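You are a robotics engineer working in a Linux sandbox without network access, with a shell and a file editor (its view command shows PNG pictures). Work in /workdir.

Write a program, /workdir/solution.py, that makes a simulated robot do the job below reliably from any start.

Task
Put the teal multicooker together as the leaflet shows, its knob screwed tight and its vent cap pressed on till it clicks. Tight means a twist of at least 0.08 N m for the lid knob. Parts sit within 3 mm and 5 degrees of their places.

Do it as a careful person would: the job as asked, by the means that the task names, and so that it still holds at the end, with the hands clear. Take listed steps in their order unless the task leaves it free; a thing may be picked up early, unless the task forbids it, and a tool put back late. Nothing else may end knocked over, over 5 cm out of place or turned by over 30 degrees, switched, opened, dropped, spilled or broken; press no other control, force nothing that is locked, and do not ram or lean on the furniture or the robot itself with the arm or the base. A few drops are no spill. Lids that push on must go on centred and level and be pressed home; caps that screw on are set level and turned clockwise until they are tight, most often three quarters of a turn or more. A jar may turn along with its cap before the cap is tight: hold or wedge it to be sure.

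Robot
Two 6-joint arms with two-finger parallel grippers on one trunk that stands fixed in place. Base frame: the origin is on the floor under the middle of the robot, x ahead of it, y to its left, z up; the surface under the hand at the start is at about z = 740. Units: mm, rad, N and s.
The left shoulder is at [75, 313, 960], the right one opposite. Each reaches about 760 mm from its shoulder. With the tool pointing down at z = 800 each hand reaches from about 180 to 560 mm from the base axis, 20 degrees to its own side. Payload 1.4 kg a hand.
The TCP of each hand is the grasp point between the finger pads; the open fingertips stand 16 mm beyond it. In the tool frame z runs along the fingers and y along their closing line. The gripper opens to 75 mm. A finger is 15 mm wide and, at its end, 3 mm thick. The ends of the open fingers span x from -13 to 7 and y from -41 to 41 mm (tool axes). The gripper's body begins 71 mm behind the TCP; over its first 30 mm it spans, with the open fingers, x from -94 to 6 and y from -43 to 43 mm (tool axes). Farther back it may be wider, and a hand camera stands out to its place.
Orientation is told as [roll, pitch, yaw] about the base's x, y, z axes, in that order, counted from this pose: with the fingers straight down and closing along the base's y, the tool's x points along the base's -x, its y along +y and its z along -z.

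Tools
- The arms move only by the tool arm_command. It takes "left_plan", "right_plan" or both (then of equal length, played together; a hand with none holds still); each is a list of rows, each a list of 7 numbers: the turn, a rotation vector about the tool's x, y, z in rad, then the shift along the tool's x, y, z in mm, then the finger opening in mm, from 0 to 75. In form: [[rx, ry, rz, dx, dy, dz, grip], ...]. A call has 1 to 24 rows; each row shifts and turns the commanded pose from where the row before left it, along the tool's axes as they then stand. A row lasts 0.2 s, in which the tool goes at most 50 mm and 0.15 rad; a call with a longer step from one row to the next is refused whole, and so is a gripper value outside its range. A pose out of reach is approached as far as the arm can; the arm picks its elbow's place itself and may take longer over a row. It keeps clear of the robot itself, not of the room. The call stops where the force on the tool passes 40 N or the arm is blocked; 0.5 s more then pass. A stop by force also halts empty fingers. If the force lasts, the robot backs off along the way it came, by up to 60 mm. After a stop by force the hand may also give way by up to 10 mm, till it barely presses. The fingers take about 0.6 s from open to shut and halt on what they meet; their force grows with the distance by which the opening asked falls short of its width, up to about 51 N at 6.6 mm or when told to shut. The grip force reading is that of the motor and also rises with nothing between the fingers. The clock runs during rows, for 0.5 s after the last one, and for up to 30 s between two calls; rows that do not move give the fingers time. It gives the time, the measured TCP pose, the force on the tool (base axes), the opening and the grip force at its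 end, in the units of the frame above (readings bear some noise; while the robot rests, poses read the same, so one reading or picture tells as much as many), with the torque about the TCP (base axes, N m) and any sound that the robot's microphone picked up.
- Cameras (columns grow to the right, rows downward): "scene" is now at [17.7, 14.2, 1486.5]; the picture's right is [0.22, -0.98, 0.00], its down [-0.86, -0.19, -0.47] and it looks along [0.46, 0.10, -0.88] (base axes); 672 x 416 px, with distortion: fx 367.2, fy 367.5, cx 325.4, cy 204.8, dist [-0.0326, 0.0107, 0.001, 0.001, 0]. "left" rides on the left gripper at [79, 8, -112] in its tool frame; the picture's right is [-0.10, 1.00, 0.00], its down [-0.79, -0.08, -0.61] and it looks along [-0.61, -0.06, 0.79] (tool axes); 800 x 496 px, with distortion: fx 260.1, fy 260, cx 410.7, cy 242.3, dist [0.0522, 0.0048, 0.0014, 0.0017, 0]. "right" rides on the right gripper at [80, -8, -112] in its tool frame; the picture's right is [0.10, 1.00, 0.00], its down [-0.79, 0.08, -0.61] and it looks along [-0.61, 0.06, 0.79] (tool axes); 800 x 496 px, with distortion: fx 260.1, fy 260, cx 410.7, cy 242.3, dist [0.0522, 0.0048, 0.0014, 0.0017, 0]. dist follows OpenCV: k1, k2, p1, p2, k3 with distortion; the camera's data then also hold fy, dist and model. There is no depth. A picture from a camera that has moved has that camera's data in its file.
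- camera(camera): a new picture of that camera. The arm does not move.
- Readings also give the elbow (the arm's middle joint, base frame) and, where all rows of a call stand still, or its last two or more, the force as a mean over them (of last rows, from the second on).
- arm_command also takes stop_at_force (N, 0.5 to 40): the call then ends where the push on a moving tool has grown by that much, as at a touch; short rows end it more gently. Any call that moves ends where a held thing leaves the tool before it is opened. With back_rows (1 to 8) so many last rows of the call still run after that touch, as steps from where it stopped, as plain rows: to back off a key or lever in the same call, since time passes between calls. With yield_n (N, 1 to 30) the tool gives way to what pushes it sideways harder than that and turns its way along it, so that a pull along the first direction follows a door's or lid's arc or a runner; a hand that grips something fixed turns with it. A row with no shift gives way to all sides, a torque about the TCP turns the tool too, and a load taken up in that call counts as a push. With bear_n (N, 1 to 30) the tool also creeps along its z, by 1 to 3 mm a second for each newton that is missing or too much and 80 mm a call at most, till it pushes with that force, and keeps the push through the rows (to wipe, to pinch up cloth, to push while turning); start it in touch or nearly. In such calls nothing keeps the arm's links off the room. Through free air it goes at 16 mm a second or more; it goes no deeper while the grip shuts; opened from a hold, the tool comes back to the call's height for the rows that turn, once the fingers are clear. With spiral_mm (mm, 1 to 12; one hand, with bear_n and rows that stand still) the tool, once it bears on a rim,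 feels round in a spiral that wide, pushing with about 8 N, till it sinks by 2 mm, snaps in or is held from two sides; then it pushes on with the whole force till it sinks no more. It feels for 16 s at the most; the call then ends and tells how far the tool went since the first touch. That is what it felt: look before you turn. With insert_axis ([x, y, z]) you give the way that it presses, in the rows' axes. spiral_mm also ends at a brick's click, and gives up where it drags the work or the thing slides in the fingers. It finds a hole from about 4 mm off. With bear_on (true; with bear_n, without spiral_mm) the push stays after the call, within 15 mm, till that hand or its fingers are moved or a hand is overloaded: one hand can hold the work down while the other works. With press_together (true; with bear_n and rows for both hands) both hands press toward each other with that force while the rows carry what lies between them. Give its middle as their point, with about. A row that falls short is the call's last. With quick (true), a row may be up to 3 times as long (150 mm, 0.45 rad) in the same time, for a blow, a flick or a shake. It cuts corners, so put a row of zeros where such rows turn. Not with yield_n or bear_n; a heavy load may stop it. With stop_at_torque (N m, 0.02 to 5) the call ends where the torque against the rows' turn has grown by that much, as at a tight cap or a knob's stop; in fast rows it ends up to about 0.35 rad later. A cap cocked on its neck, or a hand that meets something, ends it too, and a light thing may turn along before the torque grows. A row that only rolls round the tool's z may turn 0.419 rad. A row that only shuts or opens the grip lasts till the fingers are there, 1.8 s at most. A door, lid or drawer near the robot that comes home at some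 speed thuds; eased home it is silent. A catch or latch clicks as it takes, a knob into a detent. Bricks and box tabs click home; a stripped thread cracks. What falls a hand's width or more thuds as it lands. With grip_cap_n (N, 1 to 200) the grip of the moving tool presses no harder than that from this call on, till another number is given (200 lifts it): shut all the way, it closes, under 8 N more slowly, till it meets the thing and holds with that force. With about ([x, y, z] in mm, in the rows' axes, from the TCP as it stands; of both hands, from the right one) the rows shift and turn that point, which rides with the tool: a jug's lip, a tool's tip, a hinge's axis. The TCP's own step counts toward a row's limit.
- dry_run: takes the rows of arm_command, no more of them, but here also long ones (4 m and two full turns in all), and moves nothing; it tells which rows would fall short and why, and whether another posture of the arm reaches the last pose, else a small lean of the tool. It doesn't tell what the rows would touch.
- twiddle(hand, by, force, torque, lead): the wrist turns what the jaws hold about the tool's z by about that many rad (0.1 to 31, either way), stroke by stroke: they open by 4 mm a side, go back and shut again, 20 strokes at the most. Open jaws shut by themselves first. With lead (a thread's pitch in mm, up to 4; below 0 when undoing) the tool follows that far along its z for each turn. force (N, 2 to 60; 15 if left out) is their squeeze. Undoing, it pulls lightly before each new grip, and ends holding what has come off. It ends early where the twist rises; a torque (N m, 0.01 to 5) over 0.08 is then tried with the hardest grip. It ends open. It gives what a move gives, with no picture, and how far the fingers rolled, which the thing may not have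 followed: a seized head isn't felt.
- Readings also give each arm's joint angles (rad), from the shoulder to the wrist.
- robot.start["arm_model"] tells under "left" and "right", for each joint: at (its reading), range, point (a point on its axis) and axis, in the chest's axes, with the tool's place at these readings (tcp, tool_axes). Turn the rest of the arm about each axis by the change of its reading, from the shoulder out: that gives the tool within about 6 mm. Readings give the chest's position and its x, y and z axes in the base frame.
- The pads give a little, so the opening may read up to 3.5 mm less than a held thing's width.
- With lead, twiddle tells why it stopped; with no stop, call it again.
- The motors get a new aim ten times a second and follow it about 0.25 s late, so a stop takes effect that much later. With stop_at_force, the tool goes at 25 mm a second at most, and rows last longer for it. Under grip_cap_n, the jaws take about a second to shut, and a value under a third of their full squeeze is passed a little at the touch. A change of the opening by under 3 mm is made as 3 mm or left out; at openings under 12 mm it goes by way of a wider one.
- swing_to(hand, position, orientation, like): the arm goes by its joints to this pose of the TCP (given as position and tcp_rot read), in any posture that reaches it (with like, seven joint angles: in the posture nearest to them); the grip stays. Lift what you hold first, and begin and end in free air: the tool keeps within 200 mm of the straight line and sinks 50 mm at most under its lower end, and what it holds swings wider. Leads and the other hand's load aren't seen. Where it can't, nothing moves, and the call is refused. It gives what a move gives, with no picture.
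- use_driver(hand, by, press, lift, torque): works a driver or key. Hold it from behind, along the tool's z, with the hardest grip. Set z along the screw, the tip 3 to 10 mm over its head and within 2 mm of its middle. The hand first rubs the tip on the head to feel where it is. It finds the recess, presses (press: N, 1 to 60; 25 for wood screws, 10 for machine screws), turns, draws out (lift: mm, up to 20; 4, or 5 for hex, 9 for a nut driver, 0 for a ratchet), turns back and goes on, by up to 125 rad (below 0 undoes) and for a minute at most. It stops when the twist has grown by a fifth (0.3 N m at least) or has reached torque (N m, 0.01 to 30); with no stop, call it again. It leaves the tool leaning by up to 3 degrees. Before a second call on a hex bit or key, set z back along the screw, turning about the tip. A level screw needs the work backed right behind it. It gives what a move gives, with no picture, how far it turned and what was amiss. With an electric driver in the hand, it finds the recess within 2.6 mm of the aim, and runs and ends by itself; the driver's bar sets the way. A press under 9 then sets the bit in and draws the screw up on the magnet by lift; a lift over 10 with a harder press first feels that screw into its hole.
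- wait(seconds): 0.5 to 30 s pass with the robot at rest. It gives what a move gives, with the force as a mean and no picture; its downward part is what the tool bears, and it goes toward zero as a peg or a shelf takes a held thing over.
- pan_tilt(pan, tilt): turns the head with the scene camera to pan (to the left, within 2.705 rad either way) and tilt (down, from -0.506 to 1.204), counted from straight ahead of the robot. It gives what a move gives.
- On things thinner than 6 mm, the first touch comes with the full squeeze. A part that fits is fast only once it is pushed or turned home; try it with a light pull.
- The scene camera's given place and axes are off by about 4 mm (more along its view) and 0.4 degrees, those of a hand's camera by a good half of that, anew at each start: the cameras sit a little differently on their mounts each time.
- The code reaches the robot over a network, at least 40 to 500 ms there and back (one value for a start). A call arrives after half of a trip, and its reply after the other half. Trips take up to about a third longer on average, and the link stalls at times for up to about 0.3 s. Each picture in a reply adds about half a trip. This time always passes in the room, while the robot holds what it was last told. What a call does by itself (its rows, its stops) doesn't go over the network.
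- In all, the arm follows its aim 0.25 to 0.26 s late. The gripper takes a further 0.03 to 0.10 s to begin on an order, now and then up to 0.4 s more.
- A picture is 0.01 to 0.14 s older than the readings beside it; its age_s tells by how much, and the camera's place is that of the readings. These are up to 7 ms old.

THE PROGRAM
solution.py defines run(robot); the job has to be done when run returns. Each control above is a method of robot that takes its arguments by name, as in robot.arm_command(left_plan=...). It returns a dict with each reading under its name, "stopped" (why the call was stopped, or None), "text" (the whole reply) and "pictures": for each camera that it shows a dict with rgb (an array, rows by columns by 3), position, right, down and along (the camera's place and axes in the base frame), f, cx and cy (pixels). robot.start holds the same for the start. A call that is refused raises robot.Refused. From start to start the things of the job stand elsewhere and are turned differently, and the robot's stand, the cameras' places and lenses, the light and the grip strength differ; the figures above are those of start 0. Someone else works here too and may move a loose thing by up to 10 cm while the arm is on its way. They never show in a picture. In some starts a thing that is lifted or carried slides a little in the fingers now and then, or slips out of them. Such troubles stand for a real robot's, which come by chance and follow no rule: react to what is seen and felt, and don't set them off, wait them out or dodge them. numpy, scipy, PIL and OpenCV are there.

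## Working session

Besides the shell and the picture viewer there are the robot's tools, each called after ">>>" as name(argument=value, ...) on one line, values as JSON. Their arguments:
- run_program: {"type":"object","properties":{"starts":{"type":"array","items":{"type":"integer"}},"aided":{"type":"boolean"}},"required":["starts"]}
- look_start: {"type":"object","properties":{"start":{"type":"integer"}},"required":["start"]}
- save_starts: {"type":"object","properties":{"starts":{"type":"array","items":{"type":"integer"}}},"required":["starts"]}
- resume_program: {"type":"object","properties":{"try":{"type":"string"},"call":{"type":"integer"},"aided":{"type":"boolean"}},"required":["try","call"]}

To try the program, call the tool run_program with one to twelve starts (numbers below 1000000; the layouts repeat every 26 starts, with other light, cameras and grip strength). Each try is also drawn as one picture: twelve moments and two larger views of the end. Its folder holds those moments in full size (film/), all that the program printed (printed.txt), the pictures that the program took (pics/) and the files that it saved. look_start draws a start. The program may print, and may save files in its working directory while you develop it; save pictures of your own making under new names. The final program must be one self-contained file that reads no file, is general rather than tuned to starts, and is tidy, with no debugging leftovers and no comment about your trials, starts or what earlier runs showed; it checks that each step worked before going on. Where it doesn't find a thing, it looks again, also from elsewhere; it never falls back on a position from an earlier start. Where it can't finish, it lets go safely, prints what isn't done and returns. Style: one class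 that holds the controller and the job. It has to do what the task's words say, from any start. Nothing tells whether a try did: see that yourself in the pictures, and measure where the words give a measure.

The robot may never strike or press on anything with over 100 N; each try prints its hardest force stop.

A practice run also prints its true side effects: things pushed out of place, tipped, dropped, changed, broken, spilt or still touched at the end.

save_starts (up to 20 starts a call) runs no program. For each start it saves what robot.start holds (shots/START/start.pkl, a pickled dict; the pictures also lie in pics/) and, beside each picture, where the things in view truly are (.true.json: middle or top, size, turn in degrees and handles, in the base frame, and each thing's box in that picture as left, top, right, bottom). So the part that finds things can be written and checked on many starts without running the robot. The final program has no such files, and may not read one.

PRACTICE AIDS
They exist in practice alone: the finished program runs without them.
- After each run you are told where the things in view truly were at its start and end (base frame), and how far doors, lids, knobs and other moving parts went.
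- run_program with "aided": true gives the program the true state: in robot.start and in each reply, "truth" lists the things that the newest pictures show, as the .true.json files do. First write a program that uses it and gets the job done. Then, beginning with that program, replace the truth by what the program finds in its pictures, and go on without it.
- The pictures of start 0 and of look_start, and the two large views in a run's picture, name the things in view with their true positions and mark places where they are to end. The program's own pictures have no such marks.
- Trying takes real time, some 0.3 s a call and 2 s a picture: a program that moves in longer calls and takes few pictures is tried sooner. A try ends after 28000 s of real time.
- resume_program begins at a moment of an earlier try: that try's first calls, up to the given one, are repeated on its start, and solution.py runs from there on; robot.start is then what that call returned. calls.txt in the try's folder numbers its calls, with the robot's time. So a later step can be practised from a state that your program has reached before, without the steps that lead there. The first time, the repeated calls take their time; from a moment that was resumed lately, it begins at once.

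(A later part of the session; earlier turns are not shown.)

```bash
cd /workdir && cat src/c_find.py src/d_plan.py
```

```text
    # ------------------------------------------------------- finding parts

    CELL = 2.5
    PLAN = np.stack(np.meshgrid(np.arange(100, 1000, CELL), np.arange(-800, 850, CELL), [TABLE_Z], indexing="ij"),
                    -1)[:, :, 0]

    def plan_view(self, view):
        """The picture laid on the table's plane: for each colour, from -1 (not it) to 1 (it), 0 where hidden."""
        pixels = self.pixels(view, carry(invert(self.eye_of(view)), self.PLAN))
        rgb = self.sample(cv2.GaussianBlur(view.rgb, (0, 0), 0.6), pixels)
        light, warm = rgb.mean(-1), self.warmth(rgb)
        teal = (rgb[..., 1] - rgb[..., 0]) / (rgb[..., 1] + rgb[..., 0] + 30)

        def above(value, level, width):
            return np.clip((value - level) / width, -1, 1)

        plain = np.minimum(above(-warm, -0.185, 0.04), above(-teal, -0.08, 0.04))
        maps = {WOOD: np.minimum.reduce([above(warm, 0.185, 0.04), above(teal, -0.25, 0.05), above(light, 60, 20)]),
                TEAL: above(teal, 0.06, 0.06), RED: above(-teal, 0.25, 0.1),
                BLACK: np.minimum(above(-light, -85, 25), above(-np.abs(teal), -0.2, 0.05)),
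                WHITE: np.minimum(plain, above(light, 85, 25)), STEEL: np.minimum(plain, above(light, 85, 25)),
                GREY: np.minimum.reduce([plain, above(light, 40, 15), above(-light, -140, 30)]),
                SHADE: np.minimum(plain, above(-light, -160, 30))}
        seen = self.sample(view.open, pixels)
        return {colour: (value * seen).astype(np.float32) for colour, value in maps.items()}

    def find_table(self, maps):
        """The table's front and side edges, where the wood ends."""
        xs, ys = self.PLAN[:, 0, 0], self.PLAN[0, :, 1]

        def edge(profile, places, sign, low, high):
            step = sign * np.convolve(profile, np.r_[np.ones(8), 0, -np.ones(8)], "same")
            return places[np.where((places > low) & (places < high), step, -np.inf).argmax()]

        wood = np.maximum(maps[WOOD], 0)
        front = edge(wood[:, np.abs(ys - 50) < 400].mean(1), xs, 1, 150, 450)
        across = wood[(xs > front) & (xs < front + 400)].mean(0)
        return SimpleNamespace(front=front, right=edge(across, ys, 1, -750, -300), left=edge(across, ys, -1, 300, 800))

    def clear_known(self, view, maps):
        """The maps without what the known parts cover, and without the background around the table."""
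        seen = self.cast(view, self.PLAN.reshape(-1, 3) - self.eye_of(view)[:3, 3])[1].reshape(self.PLAN.shape[:2])
        free = cv2.erode((seen == WOOD).astype(np.float32), np.ones((3, 3)))
        x, y, table = self.PLAN[..., 0], self.PLAN[..., 1], self.bounds
        top = (x > table.front) & (x < table.front + 430) & (y > table.right) & (y < table.left)
        return {colour: np.where(top, value, 0 if colour == WOOD else np.minimum(value, 0.3)) * free
                for colour, value in maps.items()}

    def match(self, view, maps, shape, pose, reach):
        """Slides the part's outline over the maps around a pose. Returns the best score, up to 1, and its pose."""
        eye, origin = self.eye_of(view)[:3, 3], self.PLAN[0, 0, :2]
        corners = carry(pose, shape.corners)
        if corners[:, 2].max() > eye[2] - 40:
            return -1.0, pose
        shadow = eye[:2] + (corners[:, :2] - eye[:2]) * ((eye[2] - TABLE_Z) / (eye[2] - corners[:, 2:]))
        steps, size = int(reach / self.CELL), np.array(self.PLAN.shape[:2])
        low = np.clip(((shadow.min(0) - origin) / self.CELL).astype(int) - 5, steps, size - steps)
        high = np.clip(((shadow.max(0) - origin) / self.CELL).astype(int) + 7, steps, size - steps)
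        if (high - low).min() < 8:
            return -1.0, pose
        patch = self.PLAN[low[0]:high[0], low[1]:high[1]]
        rays = (patch.reshape(-1, 3) - eye) @ pose[:3, :3]
        depth, colour = first_hit(shape, carry(invert(pose), [eye])[0], rays / norm(rays)[:, None])
        body, colour = np.isfinite(depth).reshape(patch.shape[:2]), colour.reshape(patch.shape[:2])
        if not body.any():
            return -1.0, pose
        rim = (cv2.dilate(body.astype(np.uint8), np.ones((9, 9))) > 0) & ~body
        paints = np.unique(colour[body])
        weights = {paint: body & (colour == paint) for paint in paints}
        total = sum(np.sqrt(weight.sum()) for weight in weights.values())
        weights = {paint: 0.7 * weight / np.sqrt(weight.sum()) / total for paint, weight in weights.items()}
        weights[WOOD] = 0.3 * rim / max(rim.sum(), 1)
        window = np.s_[low[0] - steps:high[0] + steps, low[1] - steps:high[1] + steps]
        scores = sum(cv2.matchTemplate(maps[paint][window], weight.astype(np.float32), cv2.TM_CCORR)
                     for paint, weight in weights.items())
        scale = self.CELL * (eye[2] - corners[:, 2].mean()) / (eye[2] - TABLE_Z)
        moves = (np.stack(np.indices(scores.shape), -1) - steps) * scale
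        x, y, table = pose[0, 3] + moves[..., 0], pose[1, 3] + moves[..., 1], self.bounds
        scores[(x < table.front) | (x > table.front + 450) | (y < table.right) | (y > table.left)] = -1
        best = np.unravel_index(scores.argmax(), scores.shape)
        return float(scores[best]), shifted(pose, (*moves[best], 0))

    def search(self, view, maps, part):
        """The poses on the table where the part may stand, the best first."""
        table, step = self.bounds, 130 if view.arm is None else 70
        cells = itertools.product(np.arange(table.front + step / 2, table.front + 460, step),
                                  np.arange(table.right + step / 2, table.left + step / 2, step), [TABLE_Z])
        rough_yaws = (0, 90 * DEG) if part.name == "paddle" else (0,)
        rough = sorted((self.match(view, maps, part.shape, upright(cell, yaw), 0.65 * step)
                        for cell in cells for yaw in rough_yaws), key=lambda found: -found[0])
        places = []
        for score, pose in rough:
            if score > max(0.05, rough[0][0] - 0.3) and all(norm(pose[:3, 3] - p) > 25 for p in places):
                places.append(pose[:3, 3])
        yaws = np.arange(0, part.period, 15 * DEG) if part.period and part.name != "lid" else [0.0]
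        found = [max((self.match(view, maps, part.shape, upright(place, yaw), 15) for yaw in yaws),
                     key=lambda found: found[0]) for place in places[:3]]
        return sorted(found, key=lambda found: -found[0])

    def find_parts(self, view):
        """Looks for the parts whose places aren't known: the large ones first, and of those the surest."""
        maps = self.plan_view(view)
        if self.bounds is None:
            self.bounds = self.find_table(maps)
        for names in (("cooker", "pot", "basket", "lid", "rack"), ("cap", "knob", "cup", "paddle")):
            missing = [self.parts[name] for name in names if self.parts[name].pose is None]
            free = self.clear_known(view, maps) if missing else None
            found = []
            for part in missing:
                cover = np.diag([5, 5, 0, 0, 0, 8 * DEG * bool(part.period)]) ** 2 + self.MODEL_NOISE
                for score, pose in self.search(view, free, part):
                    fit = score > 0.3 and self.fit(view, part, pose, cover)
                    if fit and fit.share > 0.55 and score + fit.share > 1.05:
                        found.append((score + fit.share, part, fit))
            for _, part, fit in sorted(found, key=lambda entry: -entry[0]):
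                if part.pose is None and not self.overlaps(part, fit.pose):
                    self.adopt(view, part, fit)

    def overlaps(self, part, pose):
        """Whether the part could not stand there because of a part that is known."""
        def girth(shape):
            return np.abs(shape.corners[shape.corners[:, 2] < 25, 1]).max()

        return any(norm(other.pose[:2, 3] - pose[:2, 3]) < girth(part.shape) + girth(other.shape) - 8
                   for other in self.known_parts() if not other.holder)

    def adopt(self, view, part, fit):
        """Takes a fit of a part that stands on the table as its new estimate."""
        self.put(part, upright((*fit.pose[:2, 3], TABLE_Z), yaw_of(fit.pose)), 30.0, yaw=10 * DEG * (part.name != "lid"))
        part.aimed = not part.period
        self.update(self.slope_in_view(view, part), fit.information, fit.pull - fit.information @ fit.change,
                    self.model_noise(view, fit.pose))

    # ------------------------------------------------------------ planning

    # Balls (x, y, z, radius) that cover a finger, whose pad is at y = 0, and the rest of the hand.
    FINGER_BALLS = np.array(
        [(x, thick / 2, z, max(thick / 2, 2.5))
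         for z, back, thick in ((13.5, -9, 4), (8, -13, 5), (2, -17, 6), (-6, -23, 8), (-16, -32, 11),
                                (-28, -47, 17), (-43, -78, 24), (-58, -90, 26))
         for x in np.linspace(7 - max(thick / 2, 2.5), back + max(thick / 2, 2.5), 3 + (z < -20))])
    HAND_BALLS = np.array(
        [(x, y, -79, 18) for x in (-78, -43, -8) for y in (-30, 0, 30)]
        + [(-44, 0, z, 36) for z in (-110, -140, -170)]
        + [(x, 0, -125, 12) for x in (5, 30, 55)] + [(89, y, -123, 21) for y in (-12, 12)], float)
    TILTS = np.arange(-16, 49, 8) * DEG

    def hand_balls(self, gap):
        finger = self.FINGER_BALLS + [0, gap / 2, 0, 0]
        return np.vstack([finger, finger * [1, -1, 1, 1], self.HAND_BALLS])

    def balls_of(self, arm, joints, gap):
        """Middles and radii of balls that cover the arm at these joint readings."""
        links, hand = self.true_links(arm, joints), self.hand_balls(gap)
        shares = np.linspace(0, 1, 6)
        groups = [(5, hand[:, :3], hand[:, 3]), (4, [(-35, 0, -5), (-62, 0, -5)], [38, 38]),
                  (2, np.outer(shares, UP) * arm.lengths[1], [58, 48, 36, 32, 32, 42]),
                  (1, np.outer(shares[:-1], UP) * arm.lengths[0], [55, 45, 42, 42, 52])]
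        return (np.concatenate([carry(links[..., k, :, :], points) for k, points, _ in groups], -2),
                np.concatenate([radii for _, _, radii in groups]))

    def bodies_but(self, *parts):
        return [(part.shape, part.pose) for part in self.known_parts() if not part.holder and part not in parts]

    @staticmethod
    def gaps_to(bodies, balls, radii):
        """The least gap between each set of balls and the bodies, up to about 60 mm."""
        gaps, radii = np.full(balls.shape[:-1], 60.0), np.broadcast_to(radii, balls.shape[:-1])
        for shape, pose in bodies:
            local = carry(invert(pose), balls)
            near = (norm(local - shape.middle) - radii < shape.size + 60) & (local[..., 2] - radii < shape.height + 60)
            gaps[near] = np.minimum(gaps[near], distance_to(shape, local[near]) - radii[near])
        return gaps.min(-1)

    def gaps_to_room(self, balls, radii):
        """The least gap to the wall, the counter, the leaflets behind the parts and the robot's own plate."""
        x, y, z = np.moveaxis(balls, -1, 0)
        table = self.bounds
        back = max([table.front + 412] + [pose[0, 3] + 35 for _, pose in self.bodies_but()])
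        gaps = [y - table.right + 10, np.maximum(table.left + 25 - y, z - 935), np.maximum(table.left + 80 - y, z - 1200),
                np.maximum(back + 0.15 * (z - TABLE_Z) - x, z - 1020), np.maximum(x - 160, z - 895)]
        return (np.min(gaps, 0) - radii).min(-1)

    @staticmethod
    def strain(arm, joints):
        """The cost of a posture: high near a joint's end or a straight elbow, endless beyond."""
        margin = np.minimum(joints - arm.limits[:, 0], arm.limits[:, 1] - joints)
        margin[..., 2] = np.minimum(margin[..., 2], (joints[..., 2] - arm.zeros[2] - 0.2) / 2.5)
        with np.errstate(invalid="ignore"):
            return np.where(margin.min(-1) > 0.05, 4 * np.exp(-np.maximum(margin, 0) / 0.1).sum(-1), np.inf)

    def grasps_of(self, part):
        """All ways to hold the part, as arrays over the hand's heading (24 steps) and the kind of hold."""
        kinds = [(side * radius, height, width, opening, headings, tilt)
                 for radius, height, width, opening, headings in GRIPS[part.name]
                 for side in ((-1, 1) if radius else (1,)) for tilt in self.TILTS]
        ahead = np.array([frame((0, radius, height), turn((0, -tilt, 0)) @ FINGERS_DOWN) @ frame(-PAD)
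                          for radius, height, *_, tilt in kinds])
        tilts = np.array([kind[5] for kind in kinds])
        allowed = np.array([[heading in kind[4] for kind in kinds] for heading in ANY_HEADING])
        best_tilt = 0 if part.name == "knob" else 10 * DEG
        return SimpleNamespace(
            tools=upright((0, 0, 0), np.array(ANY_HEADING) * DEG)[:, None] @ ahead, kinds=kinds,
            costs=np.where(allowed, ((tilts - best_tilt) / (22 * DEG)) ** 2, np.inf))

    def costs_at(self, arm, part, pose, rise, bodies, setting=False):
        """For each grasp, the cost of having the hand on the part at this pose and so much above it."""
        grasps = self.grasps_of(part)
        joints = np.array([self.joints_to_reach(arm, shifted(pose, up * UP) @ grasps.tools) for up in (0, rise / 2, rise)])
        costs = self.strain(arm, joints).max(0)
        costs += np.nan_to_num(0.25 * joints[0, ..., 5] ** 2 + 1.5 * (joints[0, ..., 4] - np.pi / 2) ** 2)
        gaps = np.array([kind[2] + 8 if setting else kind[3] for kind in grasps.kinds])
        for gap in np.unique(gaps):
            tried = np.isfinite(costs) & (gaps == gap)
            if tried.any():
                balls, radii = self.balls_of(arm, joints[:, tried], gap)
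                things = self.gaps_to(bodies, balls, radii).min(0) - (0 if setting else 3)
                room = self.gaps_to_room(balls, radii).min(0)
                floor = (balls[..., 2] - radii - TABLE_Z).min((0, 2))
                blocked = (things < 0) | (floor < 0.5) | (room < -12)
                costs[tried] += np.where(blocked, np.inf, 4 * np.exp(-things / 5) + 4 * np.exp(-room / 10))
        return costs

    def costs_of_arms(self, *arguments, **options):
        return np.array([self.costs_at(arm, *arguments, **options) for arm in self.arms.values()])

    def best_move(self, part, taking, setting, turns, first_turn=0):
        """The cheapest arm, grasp and turn (in steps of 15 degrees) for a move between two tables of costs."""
        taking = np.roll(taking, -first_turn, 1) + self.grasps_of(part).costs
        total = np.array([taking + np.roll(setting, -steps, 1) for steps in turns])
        turn_index, hand, *grasp = np.unravel_index(total.argmin(), total.shape)
        return SimpleNamespace(cost=total.min(), arm=self.arms[HANDS[hand]], grasp=tuple(grasp),
                               yaw=turns[turn_index] * 15 * DEG)

    @staticmethod
    def turns_of(part):
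        return range(0, 24, round(part.period / (15 * DEG)) or 1)

    def route(self, arm, goal):
        """Joint waypoints to the goal that keep the arm and what it holds clear of everything."""
        bodies, best = self.bodies_but(), (np.inf, None)
        for attempt in range(90):
            size = attempt and self.random.uniform(0.1, 1.0 + attempt / 60)
            shares = np.array([[self.random.uniform(0, 0.3)], [self.random.uniform(0.7, 1)]])
            detours = size * self.random.uniform([0, -0.5, -0.3, -0.4, 0, 0], [0, 0, 0.45, 0.1, 0, 0], (2, 6))
            path = np.vstack([arm.joints, arm.joints + shares * (goal - arm.joints) + detours, goal])
            joints = along(path, np.linspace(0, 1, 46))
            tools = self.true_links(arm, joints)[:, 5]
            lengths = norm(np.diff(tools[:, :3, 3], axis=0)) + 80 * norm(np.diff(joints, axis=0))
            cost = lengths.sum() / 100 + self.strain(arm, path[1:3]).sum() * bool(attempt) / 4
            if cost >= best[0]:
                continue
            balls, radii = self.balls_of(arm, joints, max(arm.gap, arm.opening))
            if arm.held:
                places = tools @ arm.held.pose
                cost += (np.arccos(np.minimum(places[:, 2, 2], 1)).max() / (12 * DEG)) ** 2
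                balls = np.concatenate([balls, carry(places, arm.held.shape.corners[::2])], 1)
                radii = np.r_[radii, np.zeros(balls.shape[1] - len(radii))]
            gaps = np.minimum.reduce([self.gaps_to(bodies, balls, radii), self.gaps_to_room(balls, radii) + 10,
                                      (balls[..., 2] - radii - TABLE_Z).min(1)])
            cost += lengths @ np.exp((20 - gaps[1:]) / 8) / 30 + 100 * max(0, min(gaps[0], gaps[-1], 12) - 2 - gaps.min())
            if cost < best[0]:
                best = (cost, path[1:])
            if best[0] < lengths.sum() / 100 + 0.3 and not attempt:
                break
        return best[1]
```

```bash
cd /workdir && cat src/e_move.py src/f_job.py; cat dev/rec.py dev/dbg.py dev/p7.py dev/load.py
```

```text
    # -------------------------------------------------------------- moving
    # arm.aim is the command in joint angles. It runs ahead of the readings by what friction holds
    # back, by what the arm's push needs, and by a bias that is learnt from each free move's miss.

    STIFFNESS = np.array([80e3, 80e3, 80e3, 10e3, 10e3, 10e3])
    FRICTION = 0.003
    PARKED = np.array([0.0, -0.35, 1.25, 1.1, np.pi / 2, 0.0])

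    def call(self, control, **arguments):
        reply = getattr(self.robot, control)(**arguments)
        for arm in self.arms.values():
            self.take_readings(arm, reply)
        self.heard += reply["text"]
        return reply

    def send(self, arm, aims, pace=28.0):
        """Leads the command through joint angles, at about so many mm a row. False if it was cut short."""
        corners = np.vstack([arm.aim, aims])
        fine = along(corners, np.linspace(0, 1, 12 * len(corners) - 11))
        steps = self.steps_between(arm, fine)
        gone = np.r_[0, np.cumsum(np.maximum(norm(steps[:, 3:]), 330 * norm(steps[:, :3])) + 1e-9)]
        time = np.linspace(0, 1, int(gone[-1] / pace) + 2)
        eased = time - 0.55 * np.sin(2 * np.pi * time) / (2 * np.pi)
        joints = along(fine, np.interp(eased * gone[-1], gone, np.linspace(0, 1, len(fine))))
        rows = [[*map(float, step), float(arm.opening)] for step in self.steps_between(arm, joints)]
        for first in range(0, len(rows), 24):
            reply = self.call("arm_command", **{arm.hand + "_plan": rows[first:first + 24]})
            if reply["stopped"] or "out of reach" in reply["text"]:
                self.forget_aim(arm)
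                return False
        arm.aim = corners[-1]
        return True

    def forget_aim(self, arm):
        arm.aim, arm.way = arm.joints, np.zeros(6)
        arm.bias = -self.yielding(arm, arm.joints)

    def steps_between(self, arm, joints):
        poses = self.links_at(arm, joints)[:, 5]
        steps = invert(poses[:-1]) @ poses[1:]
        return np.c_[turn_of(steps[:, :3, :3]), steps[:, :3, 3]]

    def working_point(self, arm):
        """The point of the tool's frame that has to be put exactly: the held part's foot, or the pads."""
        return arm.held.pose[:3, 3] if arm.held else PAD

    def yielding(self, arm, joints):
        """How far the joints give way to the arm's upward push at its working point."""
        nudged = joints[..., None, :] + 1e-3 * np.vstack([np.zeros(6), np.eye(6)])
        heights = carry(self.links_at(arm, nudged)[..., 5, :, :], [self.working_point(arm)])[..., 0, 2]
        return arm.push * (heights[..., 1:] - heights[..., :1]) / 1e-3 / self.STIFFNESS

    def drive(self, arm, path, pace=28.0, learn=True):
        """Moves through joint readings, allowing for friction and load."""
        path = np.atleast_2d(path)
        if not np.isfinite(path).all():
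            raise Setback("a pose is out of reach")
        last = path[-1] - (path[-2] if len(path) > 1 else arm.joints)
        arm.way = np.where(np.abs(last) > 0.0015, np.sign(last), arm.way)
        arrived = self.send(arm, path + arm.bias + self.FRICTION * arm.way + self.yielding(arm, path), pace)
        if arrived and learn:
            arm.bias = arm.bias + np.clip(path[-1] - arm.joints, -0.03, 0.03) * 0.8
        return arrived

    def slide(self, arm, tool, pace=12.0, learn=True):
        """Moves the TCP straight to a true pose."""
        start = self.tool(arm)
        count = int(norm(tool[:3, 3] - start[:3, 3]) / 25 + norm(turn_of(start[:3, :3].T @ tool[:3, :3])) / 0.2) + 1
        poses = np.array([between(start, tool, (k + 1) / count) for k in range(count)])
        return self.drive(arm, self.joints_to_reach(arm, poses), pace, learn)

    def miss(self, arm, tool):
        """How far the working point lies from where it would be with the TCP at this pose."""
        point = [self.working_point(arm)]
        return (carry(self.tool(arm), point) - carry(tool, point))[0]

    def settle(self, arm, tool, within, tries=6):
        """Corrects the pose till the working point is within so many mm sideways."""
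        for attempt in range(tries):
            miss = self.miss(arm, tool)
            twisted = norm(turn_of(self.tool(arm)[:3, :3].T @ tool[:3, :3]))
            if norm(miss[:2]) < within * (1 + 0.1 * attempt) and abs(miss[2]) < 1.0 + within and twisted < 0.02:
                return True
            self.slide(arm, tool)
        return False

    def travel(self, arm, joints):
        if not np.isfinite(joints).all():
            raise Setback("a pose is out of reach")
        for other in self.arms.values():
            if other is not arm and not other.held:
                self.park(other)
        for _ in range(3):
            if self.drive(arm, self.route(arm, joints), 20.0 if arm.held else 28.0):
                return
        raise Setback(f"the {arm.hand} arm was stopped on its way")

    def park(self, arm):
        """Lifts the arm out of the way and out of the scene camera's sight."""
        if np.abs(arm.joints - self.PARKED).max() > 0.1:
            self.drive(arm, self.route(arm, self.PARKED) if self.bounds else self.PARKED)

    def set_fingers(self, arm, opening):
        arm.opening = opening
        self.call("arm_command", **{arm.hand + "_plan": [[0.0] * 6 + [float(opening)]] * 2})

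    def look(self, camera, *wanted):
        """Takes a picture and measures the parts in it. view.shares tells how well each was seen."""
        view = self.make_view(camera, self.robot.camera(camera=camera)["pictures"][camera])
        if view.arm and not view.arm.held and np.trace(self.cover[np.ix_(*[view.arm.rows[12:15]] * 2)]) > 1.5:
            self.measure_fingers(view)
        view.shares = self.measure_all(view, [part.name for part in wanted])
        return view

    # -------------------------------------------------- taking and setting

    def survey(self):
        """Looks over the table from the head, with both arms out of the way."""
        for arm in self.arms.values():
            self.park(arm)
        view = self.look("scene")
        for name, share in view.shares.items():
            part = self.parts[name]
            if share is not None and share < 0.45 and not part.seated:
                part.pose = None
        self.find_parts(view)

    def seat_of(self, part):
        """Where the part belongs: on the part under it, and as near to the cooker's own axis as that allows."""
        under, place, _ = SEATS[part.name]
        under, cooker = self.place_of(self.parts[under]), self.place_of(self.parts["cooker"])
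        seat = carry(under, [place])[0]
        if part.name in ("rack", "basket", "lid"):
            seat[:2] += np.clip((cooker[:2, 3] - seat[:2]) / 2, -0.5, 0.5)
        return upright(seat, yaw_of(cooker))

    def lift_of(self, part):
        """How far the part has to rise to come free."""
        over = part.pose[2, 3] > TABLE_Z + 15 and part.name in SEATS
        return max(self.seat_of(part)[2, 3] + SEATS[part.name][2] - part.pose[2, 3], 0) + 15 if over else 25.0

    def hover_of(self, part):
        """How far above its grasp the hand stops to look."""
        return max(part.shape.height - GRIPS[part.name][0][1] + 40, self.lift_of(part))

    def take(self, part, move):
        """Grasps the part and lifts it."""
        arm, grasps = move.arm, self.grasps_of(part)
        _, height, width, opening, _, _ = grasps.kinds[move.grasp[1]]
        grasp, planned, hover = grasps.tools[move.grasp], part.pose, self.hover_of(part)
        arm.opening = opening
        self.travel(arm, self.joints_to_reach(arm, shifted(planned @ grasp, hover * UP)))
        for rise, within in ((hover, 4.0), (part.shape.height - height + 16, 1.5), (0.0, 1.0)):
            self.settle(arm, shifted(part.pose @ grasp, rise * UP), within)
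            view = self.look(arm.hand, part)
            if (view.shares[part.name] or 0) < 0.55 and (rise or view.shares[part.name] is not None):
                self.slide(arm, shifted(self.tool(arm), (hover - rise) * UP))
                part.pose = None
                raise Setback(f"the {part.name} isn't where it was")
            if not part.aimed:
                self.measure_yaw(view, part)
            if abs(wrap(yaw_of(part.pose) - yaw_of(planned))) > 12 * DEG:
                raise Setback(f"the {part.name} is turned otherwise than it seemed")
        self.settle(arm, part.pose @ grasp, 1.0)
        lift = self.lift_of(part)
        self.set_fingers(arm, 0)
        if not width - 4 < arm.gap < width + 3:
            self.set_fingers(arm, opening)
            self.slide(arm, shifted(self.tool(arm), hover * UP))
            self.loosen(part, 4.0)
            raise Setback(f"the grasp on the {part.name} missed")
        self.hand_over(part, arm)
        arm.width, part.seated = arm.gap, False
        self.loosen(part, 1.0, tilt=1 * DEG, yaw=3 * DEG, rise=0.3)
        self.look(arm.hand, part)
        arm.push = WEIGHTS.get(part.name, 0.0)
        self.settle(arm, shifted(self.tool(arm), lift * UP), 3.0, 3)
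        self.watch(arm)

    def watch(self, arm, *others):
        """Checks that the part is still in the hand, and measures how it sits there."""
        part = arm.held
        self.loosen(part, 0.5, tilt=1.2 * DEG, yaw=1 * DEG, rise=0.5)
        view = self.look(arm.hand, part, *others)
        if (view.shares[part.name] or 0) < 0.55:
            self.loosen(part, 3.0, tilt=4 * DEG, yaw=3 * DEG, rise=3.0)
            view.shares[part.name] = self.measure(view, part)
        return view

    def tool_for(self, arm, pose):
        """The TCP's pose that has the held part at this pose; a round part keeps its turn."""
        part = arm.held
        yaw = wrap(yaw_of(self.place_of(part)) - yaw_of(pose))
        yaw = round(yaw / part.period) * part.period if part.period else yaw
        return pose @ upright((0, 0, 0), yaw) @ invert(part.pose)

    def lower(self, arm, place, height, step):
        """Lowers the held part, along the line over its place, to this height. False if it is held up."""
        wanted = self.place_of(arm.held)[2, 3] - place()[2, 3]
        while wanted > height:
            wanted = max(wanted - step, height)
            tool = self.tool_for(arm, shifted(place(), wanted * UP))
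            self.slide(arm, tool, 6.0, learn=False)
            if self.miss(arm, tool)[2] > 4.0:
                return False
        return True

    def set_down(self, arm, place, entry, yaw, under=()):
        """Carries the held part over its place and lowers it there; place() tells the newest estimate."""
        part = arm.held
        above = shifted(place() @ upright((0, 0, 0), yaw), (entry + 22) * UP) @ invert(part.pose)
        self.travel(arm, self.joints_to_reach(arm, above))
        self.watch(arm, *under)
        for attempt in range(8):
            aside = 1.2 * np.sqrt(attempt / 2) * np.array([np.cos(2.4 * attempt), np.sin(2.4 * attempt), 0])

            def aimed():
                return shifted(place(), aside)

            self.settle(arm, self.tool_for(arm, shifted(aimed(), (entry + 7) * UP)), 2.0)
            self.watch(arm, *under)
            self.settle(arm, self.tool_for(arm, shifted(aimed(), (entry + 3) * UP)), 0.6, 9)
            self.lower(arm, aimed, entry - 7, 10.0)
            if not entry or self.place_of(part)[2, 3] - place()[2, 3] < entry - 3:
                break
        else:
            raise Setback(f"the {part.name} doesn't go in")
        self.lower(arm, aimed, -5.0, 20.0)

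    def let_go(self, arm, place):
        """Opens the fingers and lifts the hand off the part."""
        part = arm.held
        arm.push = 0.0
        self.slide(arm, self.tool(arm), learn=False)
        self.set_fingers(arm, max(arm.width + 11, 16))
        self.hand_over(part, None)
        self.loosen(part, 1.5, tilt=1.5 * DEG, yaw=2 * DEG, rise=1.5)
        part.pose = upright((*part.pose[:2, 3], place[2, 3]), yaw_of(part.pose))
        self.slide(arm, shifted(self.tool(arm), (part.shape.height - GRIPS[part.name][0][1] + 30) * UP))

    def install(self, part):
        under, _, entry = SEATS[part.name]
        for attempt in range(4):
            try:
                if part.pose is None:
                    self.survey()
                bodies = self.bodies_but(part)
                taking = self.costs_of_arms(part, part.pose, self.hover_of(part), bodies)
                setting = self.costs_of_arms(part, self.seat_of(part), entry + 22, bodies, setting=True)
                move = self.best_move(part, taking, setting, self.turns_of(part))
                if not np.isfinite(move.cost):
                    raise Setback(f"no way to move the {part.name}")
                self.take(part, move)
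                self.set_down(move.arm, lambda: self.seat_of(part), entry, move.yaw, [self.parts[under]])
                self.let_go(move.arm, self.seat_of(part))
                self.look(move.arm.hand, part)
                part.seated = True
                return
            except Setback as setback:
                print(setback)


# ---- development hooks
import pickle, sys, traceback
np.set_printoptions(precision=1, suppress=True, linewidth=220)


class Recorder:
    def __init__(self, robot):
        self.robot, self.Refused = robot, robot.Refused
        self.start = robot.start
        self.log = [("start", {}, self.slim(robot.start))]

    def slim(self, reply):
        r = dict(reply)
        r["pictures"] = {k: {a: b for a, b in v.items() if a != "rgb"} for k, v in r.get("pictures", {}).items()}
        return r

    def __getattr__(self, name):
        def call(**kw):
            reply = getattr(self.robot, name)(**kw)
            self.log.append((name, kw, self.slim(reply)))
            return reply
        return call

    def save(self):
        pickle.dump(self.log, open("log.pkl", "wb"))


NAMES={'mini multicooker':'cooker','inner pot':'pot','steam rack':'rack','steamer basket':'basket','steel lid':'lid','drip cup':'cup','rice paddle':'paddle','vent cap':'cap','lid knob':'knob'}
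import time as _time
def instrument(A, rec, pics=True):
    out = open("trace.txt", "w")
    def log(*a): print("%3d" % (len(rec.log) - 1), *a, file=out, flush=True)
    A.log = log; A.T = {}; A.views = []
    def wrapm(name, after=None, before=None):
        f = getattr(A, name)
        def g(*a, **k):
            if before: before(*a, **k)
            r = f(*a, **k)
            if after: after(r, *a, **k)
            return r
        setattr(A, name, g)
    def rel(p):
        if p.name not in SEATS or A.parts[SEATS[p.name][0]].pose is None: return ""
        P = A.place_of(p); d = P[:3, 3] - A.seat_of(p)[:3, 3]
        if norm(d[:2]) > 30: return ""
        return "off %s tilt %.1f yaw %.1f" % (d, tilt_of(P) / DEG, wrap(yaw_of(P) - yaw_of(A.seat_of(p)), p.period) / DEG if p.period else 0)
    A.rel = rel
    def looked(v, cam, *w):
        T = {NAMES[t["name"]]: t for t in rec.log[-1][2].get("truth", []) if t["name"] in NAMES} if not isinstance(rec.log[-1][2].get("truth"), dict) else {}
        A.T.update(T); o = ""
        for p in w:
            if p.pose is None: continue
            P = A.place_of(p); o += " | %s %s %s" % (p.name, P[:3, 3], rel(p))
            if p.holder: o += " inhand %s %s" % (p.pose[:3, 3], turn_of(p.pose[:3, :3] @ A.h0.T) / DEG)
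            if p.name in T:
                t = T[p.name]; m = carry(P, [p.shape.middle])[0]
                o += " ERR %s ttilt %s" % (m - t["centre"], t.get("tilt")) + (" dyaw %.0f" % (wrap(yaw_of(P) - t["yaw"] * DEG, p.period) / DEG) if p.period else "")
        log("look", cam, " ".join("%s%.2f" % (n[:3], x) for n, x in v.shares.items() if x), o)
        if pics:
            im = np.clip(v.rgb[:, :, ::-1] * 0.85, 0, 255).astype(np.uint8)
            im = cv2.resize(im, None, fx=2, fy=2, interpolation=cv2.INTER_CUBIC)
            for p in A.known_parts():
                if p in w or v.shares.get(p.name):
                    e = A.edges_of(v, p, A.place_of(p))
                    if len(e.points):
                        for u, t in zip(A.pixels(v, carry(invert(A.eye_of(v)) @ A.place_of(p), e.points)), e.trust):
                            cv2.circle(im, tuple(((u + .5) * 2 - .5).round().astype(int)), 1, (255, 0, 255) if t > .9 else (0, 255, 0), -1)
            cv2.imwrite("o%03d.jpg" % (len(rec.log) - 1), im)
    wrapm("look", looked)
    def handed(r, part, holder):
        if holder: A.h0 = part.pose[:3, :3].copy()
    wrapm("hand_over", handed)
    def slid(r, arm, tool, *a, **k):
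        log("  slide", arm.hand[0], "miss", A.miss(arm, tool), "bias", arm.bias * 1000, "push", arm.push, "gap", arm.gap, rel(arm.held) if arm.held else "", "" if r else "STOPPED")
    wrapm("slide", slid)
    def called(r, control, **k):
        lines = [l for l in r["text"].split("\n") if not any(x in l for x in ("_position", "_tcp_rot", "_wrist_force", "_torque", "_finger_gap", "_grasp_force", "_joint angles", "_elbow", "chest", "head pan", "time:", "joints allow"))]
        if any(lines) or r["stopped"]: log("  TEXT", r["stopped"], lines)
    wrapm("call", called)
    def taking(part, move):
        g = A.grasps_of(part); log("TAKE", part.name, move.arm.hand, "cost %.1f" % move.cost, "heading", move.grasp[0] * 15, "kind", g.kinds[move.grasp[1]][0], "tilt %.0f" % (g.kinds[move.grasp[1]][5] / DEG), "yaw %.0f" % (move.yaw / DEG), "t %.0f" % _time.process_time())
    wrapm("take", None, taking)
    wrapm("set_down", None, lambda arm, *a, **k: log("SET", arm.held.name))
    wrapm("set_fingers", lambda r, arm, o: log("  fingers", o, arm.gap))
    wrapm("travel", lambda r, arm, q: log("  travel", arm.hand, q * 100, "bias", arm.bias * 1000))


def run(robot):
    rec = Recorder(robot)
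    A = Assembler(rec); instrument(A, rec)
    try:
        for h in HANDS: A.measure_fingers(A.make_view(h, robot.start["pictures"][h]))
        A.call("pan_tilt", pan=0.05, tilt=1.0)
        A.survey()
        for n in ("pot", "rack", "basket", "lid"):
            A.install(A.parts[n])
        A.survey()
    finally:
        rec.save()
import sys,glob,json,pickle,os,time
os.environ['OMP_NUM_THREADS']='1';os.environ['OPENBLAS_NUM_THREADS']='1'
exec(''.join(open(f).read() for f in sorted(glob.glob('/workdir/src/[a-y]_*.py'))))
np.set_printoptions(precision=1,suppress=True,linewidth=200)
NAMES={'mini multicooker':'cooker','inner pot':'pot','steam rack':'rack','steamer basket':'basket','steel lid':'lid','drip cup':'cup','rice paddle':'paddle','vent cap':'cap','lid knob':'knob'}
def truth(s):
    W={}
    for c in ['scene','left','right']:
        for t in json.load(open(f'/workdir/shots/{s%26}/pics/000_{c}.true.json'))['things']:
            if t['name'] in NAMES:
                n=NAMES[t['name']]; W[n]=upright((*t['centre'][:2],740),t['yaw']*DEG)@frame((0,2.5*(n=='cooker'),0))
    return W
def start(s): return pickle.load(open(f'/workdir/shots/{s}/start.pkl','rb'))
def loadpic(path):
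    c=json.load(open(path+'.json')); c['rgb']=cv2.imread(path+'.png')[:,:,::-1].copy(); return c
def overlay(A,view,s=2,raw=None):
    im=cv2.resize(np.clip(view.rgb[:,:,::-1],0,255).astype(np.uint8),None,fx=s,fy=s,interpolation=cv2.INTER_CUBIC)
    for p in A.known_parts():
        e=A.edges_of(view,p,A.place_of(p))
        if len(e.points):
            for u,t in zip(A.pixels(view,carry(invert(A.eye_of(view))@A.place_of(p),e.points)),e.trust):
                cv2.circle(im,tuple(((u+.5)*s-.5).round().astype(int)),1,(255,0,255) if t>.9 else (0,255,0),-1)
    return im
def loadlog(folder):
    log=pickle.load(open(folder+'/log.pkl','rb'))
    files={c:iter(sorted(glob.glob(f'{folder}/pics/*_{c}.png'),key=lambda f:int(os.path.basename(f).split('_')[0]))) for c in ('scene','left','right')}
    for i,(name,kw,r) in enumerate(log):
        for c,p in r['pictures'].items():
            f=next(files[c],None)
            if f: p['rgb']=cv2.imread(f)[:,:,::-1].copy(); p['file']=f
    return log
def sheet(ims,cols,path='/workdir/v.png'):
    ims=list(ims)
    while len(ims)%cols: ims.append(np.zeros_like(ims[0]))
    cv2.imwrite(path,np.vstack([np.hstack(ims[i:i+cols]) for i in range(0,len(ims),cols)]))
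```

```bash
cd /workdir && ls runs/011_start6 | head -80 && cat runs/011_start6/trace.txt | cut -c1-230 | tail -75
```

```text
calls.txt
film
film.png
log.pkl
o004.jpg
o006.jpg
o008.jpg
o010.jpg
o012.jpg
o014.jpg
o016.jpg
o018.jpg
o029.jpg
o033.jpg
o036.jpg
o039.jpg
o043.jpg
o046.jpg
o048.jpg
o050.jpg
o066.jpg
o069.jpg
o071.jpg
o073.jpg
o075.jpg
o077.jpg
o079.jpg
o081.jpg
o088.jpg
o091.jpg
o093.jpg
o096.jpg
o100.jpg
o102.jpg
o105.jpg
o107.jpg
o115.jpg
o117.jpg
pics
printed.txt
solution.py
trace.txt
 49   slide r miss [-0.6  0.3 -1.2] bias [-0.3 -0.9 -1.6 -1.3 -1.   0.5] push 0.5 gap 14.6 off [-0.6  0.3 86.8] tilt 0.1 yaw 0.0 
 50 look right coo0.71 rac0.86 pot0.70 pad0.45 bas0.52 cup0.80  | rack [392.8  58.6 871. ] off [-0.8  0.3 86.7] tilt 0.4 yaw 0.0 inhand [16.5 -0.  45.3] [0.  0.3 0.1] ERR [-4.2  6.4  5.7] ttilt 1 | pot [393.4  58.2 780.2] off [-0.
 51   slide r miss [-0.1  0.3  1.8] bias [-0.7  0.   2.4 -5.6 -1.1  0. ] push 0.5 gap 14.6 off [-0.1  0.3 85.8] tilt 0.0 yaw 0.0 
 52   slide r miss [ 0.7  0.7 -0.8] bias [-0.4 -0.9  0.9 -0.9 -1.4  0.2] push 0.5 gap 14.6 off [ 0.7  0.7 83.2] tilt 0.2 yaw 0.0 
 53   slide r miss [-0.7 -0.8 -2.2] bias [-0.4 -1.9 -3.6  1.3 -2.1  3.4] push 0.5 gap 14.6 off [-0.7 -0.8 81.8] tilt 0.2 yaw 0.0 
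 54   slide r miss [-0.5 -0.9 -1. ] bias [-0.1 -2.8 -4.5 -0.4 -1.5  1.4] push 0.5 gap 14.6 off [-0.5 -0.9 83. ] tilt 0.2 yaw 0.0 
 55   slide r miss [1.1 0.7 1.4] bias [-1.  -4.1  1.7 -3.1  2.7 -1. ] push 0.5 gap 14.6 off [ 1.1  0.7 85.4] tilt 0.3 yaw 0.0 
 56   slide r miss [0.4 1.4 1.3] bias [-3.3 -5.5  7.6 -5.4  4.9  0.4] push 0.5 gap 14.6 off [ 0.4  1.4 85.3] tilt 0.2 yaw 0.0 
 57   slide r miss [-1.6 -0.9 -3.4] bias [-1.7 -6.8 -0.2 -1.2 -0.4 -1.3] push 0.5 gap 14.6 off [-1.6 -0.9 80.6] tilt 0.5 yaw 0.0 
 58   slide r miss [-0.8 -1.1 -1.8] bias [-2.6 -6.8 -4.9  0.1  2.1 -0.9] push 0.5 gap 14.6 off [-0.8 -1.1 82.2] tilt 0.3 yaw 0.0 
 59   slide r miss [0.8 0.2 1.6] bias [-0.6 -7.6  1.1 -4.3 -1.4  2.1] push 0.5 gap 14.6 off [ 0.8  0.2 85.6] tilt 0.2 yaw 0.0 
 60   slide r miss [-0.3  1.7  2.3] bias [-0.6 -7.6  1.1 -4.3 -1.4  2.1] push 0.5 gap 14.6 off [-0.3  1.7 77.9] tilt 0.3 yaw 0.0 
 61   slide r miss [1.4 0.  0.8] bias [-0.6 -7.6  1.1 -4.3 -1.4  2.1] push 0.5 gap 14.6 off [ 1.4  0.  74.8] tilt 0.4 yaw 0.0 
 62   slide r miss [-0.1  2.   4.6] bias [-0.6 -7.6  1.1 -4.3 -1.4  2.1] push 0.5 gap 14.6 off [-0.1  2.  59.4] tilt 0.6 yaw 0.0 
 63   slide r miss [ 0.8 -0.6  0.8] bias [-0.6 -7.6  1.1 -4.3 -1.4  2.1] push 0.0 gap 14.6 off [ 0.7  1.3 60.2] tilt 0.6 yaw 0.0 
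 64   TEXT None ['left_mean force: [-0.09, -0.45, 0.14]', 'right_mean force: [1.83, 2.0, 0.19]']
 64   fingers 25.6 25.6
 65   slide r miss [ 0.   0.1 -0.6] bias [-0.1 -5.3 -4.9  1.9 -3.3  2.6] push 0.0 gap 25.6  
 66 look right coo0.84 pot0.83 rac0.79 pad0.59 bas0.55 cup0.78  | rack [393.3  60.  783.8] off [-0.5  1.7 -0.5] tilt 0.4 yaw 0.0 ERR [-3.6  8.1  3.6] ttilt 0
 66 TAKE basket left cost 3.5 heading 15 kind 64.8 tilt 16 yaw 15 t 11
 68   travel left [-11.6  73.7 137.6  67.4 152.4   9.7] bias [-0.3 -1.5  2.7 -2.6 -1.   2.5]
 69 look left bas0.91 pad0.58 cup0.76  | basket [554.6 311.5 740. ]  ERR [-2.4  6.5  0. ] ttilt 0
 70   slide l miss [ 1.2  1.  -0. ] bias [-0.5 -1.1  1.2  3.3  4.7 -2. ] push 0.0 gap 21.9  
 71 look left bas0.87 pad0.84 cup0.58  | basket [554.6 312.  740. ]  ERR [-2.4  7.   0. ] ttilt 0
 72   slide l miss [ 0.2 -0.5  1.2] bias [-0.6  0.7  2.2  1.   2.8 -2.3] push 0.0 gap 21.9  
 73 look left bas0.83 cup0.58  | basket [554.6 312.  740. ]  ERR [-2.4  7.   0. ] ttilt 0
 74   TEXT None ['left_mean force: [-0.95, -0.24, 0.35]', 'right_mean force: [0.38, 0.08, 0.48]']
 74   fingers 0 3.6
 75 look left bas0.83 cup0.57  | basket [554.8 312.1 740.1]  inhand [  8.6 -64.7  43.7] [ 0.5 -0.1 -0.1] ERR [-2.3  7.3  0.1] ttilt 0
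 76   slide l miss [-1.8 -0.1 -3.7] bias [-0.7 -3.  -3.1  6.7  2.7  1. ] push 0.7 gap 3.6  
 77 look left bas0.77 pad0.73 cup0.56  | basket [552.2 312.2 761.5]  inhand [  8.6 -64.8  43.6] [ 0.6 -0.2 -0.2] ERR [-1.8  7.5  0.5] ttilt 1
 77 SET basket
 78   travel left [ 52.6  39.3 151.4  87.  154.6  -1.7] bias [ 0.   1.6 -1.2  2.4 -2.  -0.7]
 79 look left coo0.35 bas0.89 pot0.53 rac0.16 pad0.71 lid0.84  | basket [393.6  58.5 889.8] off [-0.2  0.1 42.5] tilt 0.3 yaw 0.0 inhand [  8.9 -64.8  43.3] [ 0.7 -0.1 -0.2] ERR [-4.4  7.6  0.8] ttilt 0 | pot [393.6  58.3 780.3] o
 80   slide l miss [1.5 0.1 1.4] bias [ 0.9  1.4  3.6  1.4 -1.7  4.2] push 0.7 gap 3.6 off [ 1.5  0.1 26.4] tilt 0.3 yaw 0.0 
 81 look left coo0.52 bas0.90 pot0.29 pad0.75 lid0.80  | basket [394.9  58.3 874. ] off [ 1.1 -0.2 26.7] tilt 0.2 yaw 0.0 inhand [  9.  -64.8  43.2] [ 0.7 -0.  -0.3] ERR [-4.2  7.3 -0. ] ttilt 0 | pot [393.6  58.4 780.3] off [ 0.1
 82   slide l miss [-0.4  0.3 -1.1] bias [ 0.6  1.7 -0.4  4.9 -1.6  6. ] push 0.7 gap 3.6 off [-0.4  0.3 19.9] tilt 0.0 yaw 0.0 
 83   slide l miss [1.5 0.9 0. ] bias [ 0.6  1.7 -0.4  4.9 -1.6  6. ] push 0.7 gap 3.6 off [ 1.5  0.9 11. ] tilt 0.2 yaw 0.0 
 84   slide l miss [0.5 0.2 4.3] bias [ 0.6  1.7 -0.4  4.9 -1.6  6. ] push 0.7 gap 3.6 off [ 0.5  0.2 -0.7] tilt 0.1 yaw 0.0 
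 85   slide l miss [-0.1 -0.2 -0. ] bias [ 0.6  1.7 -0.4  4.9 -1.6  6. ] push 0.0 gap 3.6 off [ 0.4 -0.  -0.8] tilt 0.2 yaw 0.0 
 86   TEXT None ['left_mean force: [-0.96, 0.88, 0.5]', 'right_mean force: [0.32, 0.01, 0.48]']
 86   fingers 16 15.6
 87   slide l miss [-2.3  1.4 -4. ] bias [-0.3 -2.6 -6.1  3.4  2.2 -0.1] push 0.0 gap 15.6  
 88 look left coo0.56 bas0.97 pad0.77 lid0.74  | basket [394.1  58.  847.5] off [ 0.4 -0.5  0.3] tilt 0.4 yaw 0.0 ERR [-3.8  8.1  0.5] ttilt 0
 88 TAKE lid right cost 5.2 heading 75 kind 0 tilt 24 yaw 0 t 14
 90   travel right [ -30.7   40.5  191.2   77.9  195.7 -162. ] bias [ 0.5  3.  -2.6 -3.7  1.  -0.7]
 91 look right lid0.85 coo0.69 kno0.97  | lid [ 406.  -368.8  740. ]  ERR [-4.   6.2  0. ] ttilt 0 dyaw 128
 92   slide r miss [ 0.7 -0.7  1. ] bias [ 0.5  8.2 -6.3  1.9  2.8 -1.4] push 0.0 gap 39.5  
 93 look right lid0.82 coo0.87 kno0.99  | lid [ 406. -369.  740.]  ERR [-4.  6.  0.] ttilt 0 dyaw 128
 94   slide r miss [ 0.3 -1.1  1.2] bias [ 1.5 10.8 -5.3  0.1  5.4 -0.1] push 0.0 gap 39.5  
 95   slide r miss [-1.   0.6 -1.4] bias [ 2.4  6.1 -3.7 -2.5  2.2 -1.5] push 0.0 gap 39.5  
 96 look right lid0.76 kno0.97 cap0.98  | lid [ 406.  -369.2  740. ]  ERR [-4.   5.8  0. ] ttilt 0 dyaw 128
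 97   slide r miss [-0.5  1.  -1.4] bias [-0.7  2.4 -2.9 -2.7  4.5 -4.1] push 0.0 gap 39.5  
 98   slide r miss [ 0.9 -0.5  0.1] bias [ 1.2  2.5 -2.9 -0.8  1.8  2.4] push 0.0 gap 39.5  
 99   TEXT None ['left_mean force: [0.08, -0.36, -0.4]', 'right_mean force: [0.51, 0.01, -0.23]']
 99   fingers 0 20.9
100 look right lid0.76 kno0.97 cap0.98  | lid [ 405.9 -369.2  739.8]  inhand [11.3 -0.3 36.3] [ 0.2 -0.4 -0.1] ERR [-4.2  5.6 -0.2] ttilt 0 dyaw 128
101   slide r miss [-0.5  0.9 -1.2] bias [-0.5  1.1 -5.6  2.5  1.8  0.5] push 1.0 gap 20.9  
102 look right lid0.73 kno0.95  | lid [ 404.6 -368.8  763.2]  inhand [11.2 -0.4 36.1] [ 0.2 -0.4 -0.1] ERR [-4.3  6.   0.2] ttilt 0 dyaw 128
102 SET lid
103   TEXT stopped in row 7 (right hand): the held thing left the tool; the commanded pose is now the measured one ['stopped in row 7 (right hand): the held thing left the tool; the commanded pose is now the measured one']
104   travel right [ 87.8  60.8 112.3  97.8 132.2  54.4] bias [ 1.4  3.2  7.4  1.3 -2.9  1.2]
105 look right lid0.09 coo0.81 bas0.92 cup0.76  | lid [395.   59.1 916.6] off [ 1.2  1.1 30. ] tilt 0.3 yaw -0.1 inhand [11.2 -0.4 36.1] [ 0.2 -0.4 -0.1] ERR [-33.1 399.  176.6] ttilt 0 dyaw 78 | basket [394.   57.4 847.6] off [ 0
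106   slide r miss [1.1 0.  0.3] bias [ 3.2 -0.8 14.9 -3.2 -3.7 -0.5] push 1.0 gap 0.0 off [ 1.1  0.  14.3] tilt 0.1 yaw -0.2 
107 look right coo0.83 lid0.28 bas0.99 cup0.73  | lid [394.6  59.3 899.5] off [ 0.9  1.4 12.8] tilt 0.1 yaw -0.1 inhand [11.2 -0.4 36.1] [ 0.2 -0.4 -0.1] ERR [-33.4 399.3 159.5] ttilt 0 dyaw 78 | basket [394.1  57.3 847.8] off [ 0
108   slide r miss [-0.7  0.8 -2.6] bias [ 1.1 -6.4 16.4 -3.  -3.4  1.1] push 1.0 gap 0.0 off [-0.7  0.8  7.4] tilt 0.3 yaw 0.2 
109   slide r miss [ 0.5 -0.4 -1.6] bias [ 1.9 -6.9 12.3  1.3 -2.5 -0.1] push 1.0 gap 0.0 off [ 0.5 -0.4  8.4] tilt 0.0 yaw -0.2 
110   slide r miss [0.8 0.4 1.9] bias [ 1.9 -6.9 12.3  1.3 -2.5 -0.1] push 1.0 gap 0.0 off [0.8 0.4 1.9] tilt 0.1 yaw -0.1 
111   slide r miss [0.6 0.  1.7] bias [ 1.9 -6.9 12.3  1.3 -2.5 -0.1] push 1.0 gap 0.0 off [ 0.6  0.  -3.3] tilt 0.1 yaw -0.1 
112   slide r miss [-2.8 -2.5 -2.5] bias [ 1.9 -6.9 12.3  1.3 -2.5 -0.1] push 0.0 gap 0.0 off [-2.2 -2.5 -5.8] tilt 0.8 yaw -0.0 
113   TEXT None ['left_mean force: [-0.01, 0.05, 0.15]', 'right_mean force: [-1.79, -2.76, -1.02]']
113   fingers 31.9 31.9
114   slide r miss [-1.7 -2.6 -2.6] bias [ 2.5 -2.2 -2.2  4.  -2.2  0.1] push 0.0 gap 31.9  
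115 look right coo0.90 lid0.24 bas1.00 pad0.58 cup0.76  | lid [392.1  56.1 886.8] off [-1.7 -1.8  0. ] tilt 0.0 yaw -0.1 ERR [-35.9 396.1 146.8] ttilt 0 dyaw 78
117 look scene coo0.73 lid0.62 bas1.00 pad0.80 cup0.99 kno1.00 cap0.90 
```

```bash
cd /workdir && cat dev/mos.py && python3 dev/mos.py v.png 2 0.5 runs/011_start6/o091.jpg runs/011_start6/o093.jpg runs/011_start6/o096.jpg runs/011_start6/o100.jpg
```

```text
import cv2,sys,numpy as np
out,cols,scale=sys.argv[1],int(sys.argv[2]),float(sys.argv[3])
ims=[cv2.imread(f) for f in sys.argv[4:]]
h,w=ims[0].shape[:2]; W,H=int(w*scale),int(h*scale)
ims=[cv2.resize(i,(W,H),interpolation=cv2.INTER_AREA if scale<1 else cv2.INTER_CUBIC) for i in ims]
while len(ims)%cols: ims.append(np.zeros((H,W,3),np.uint8))
cv2.imwrite(out,np.vstack([np.hstack(ims[i:i+cols]) for i in range(0,len(ims),cols)]))
```

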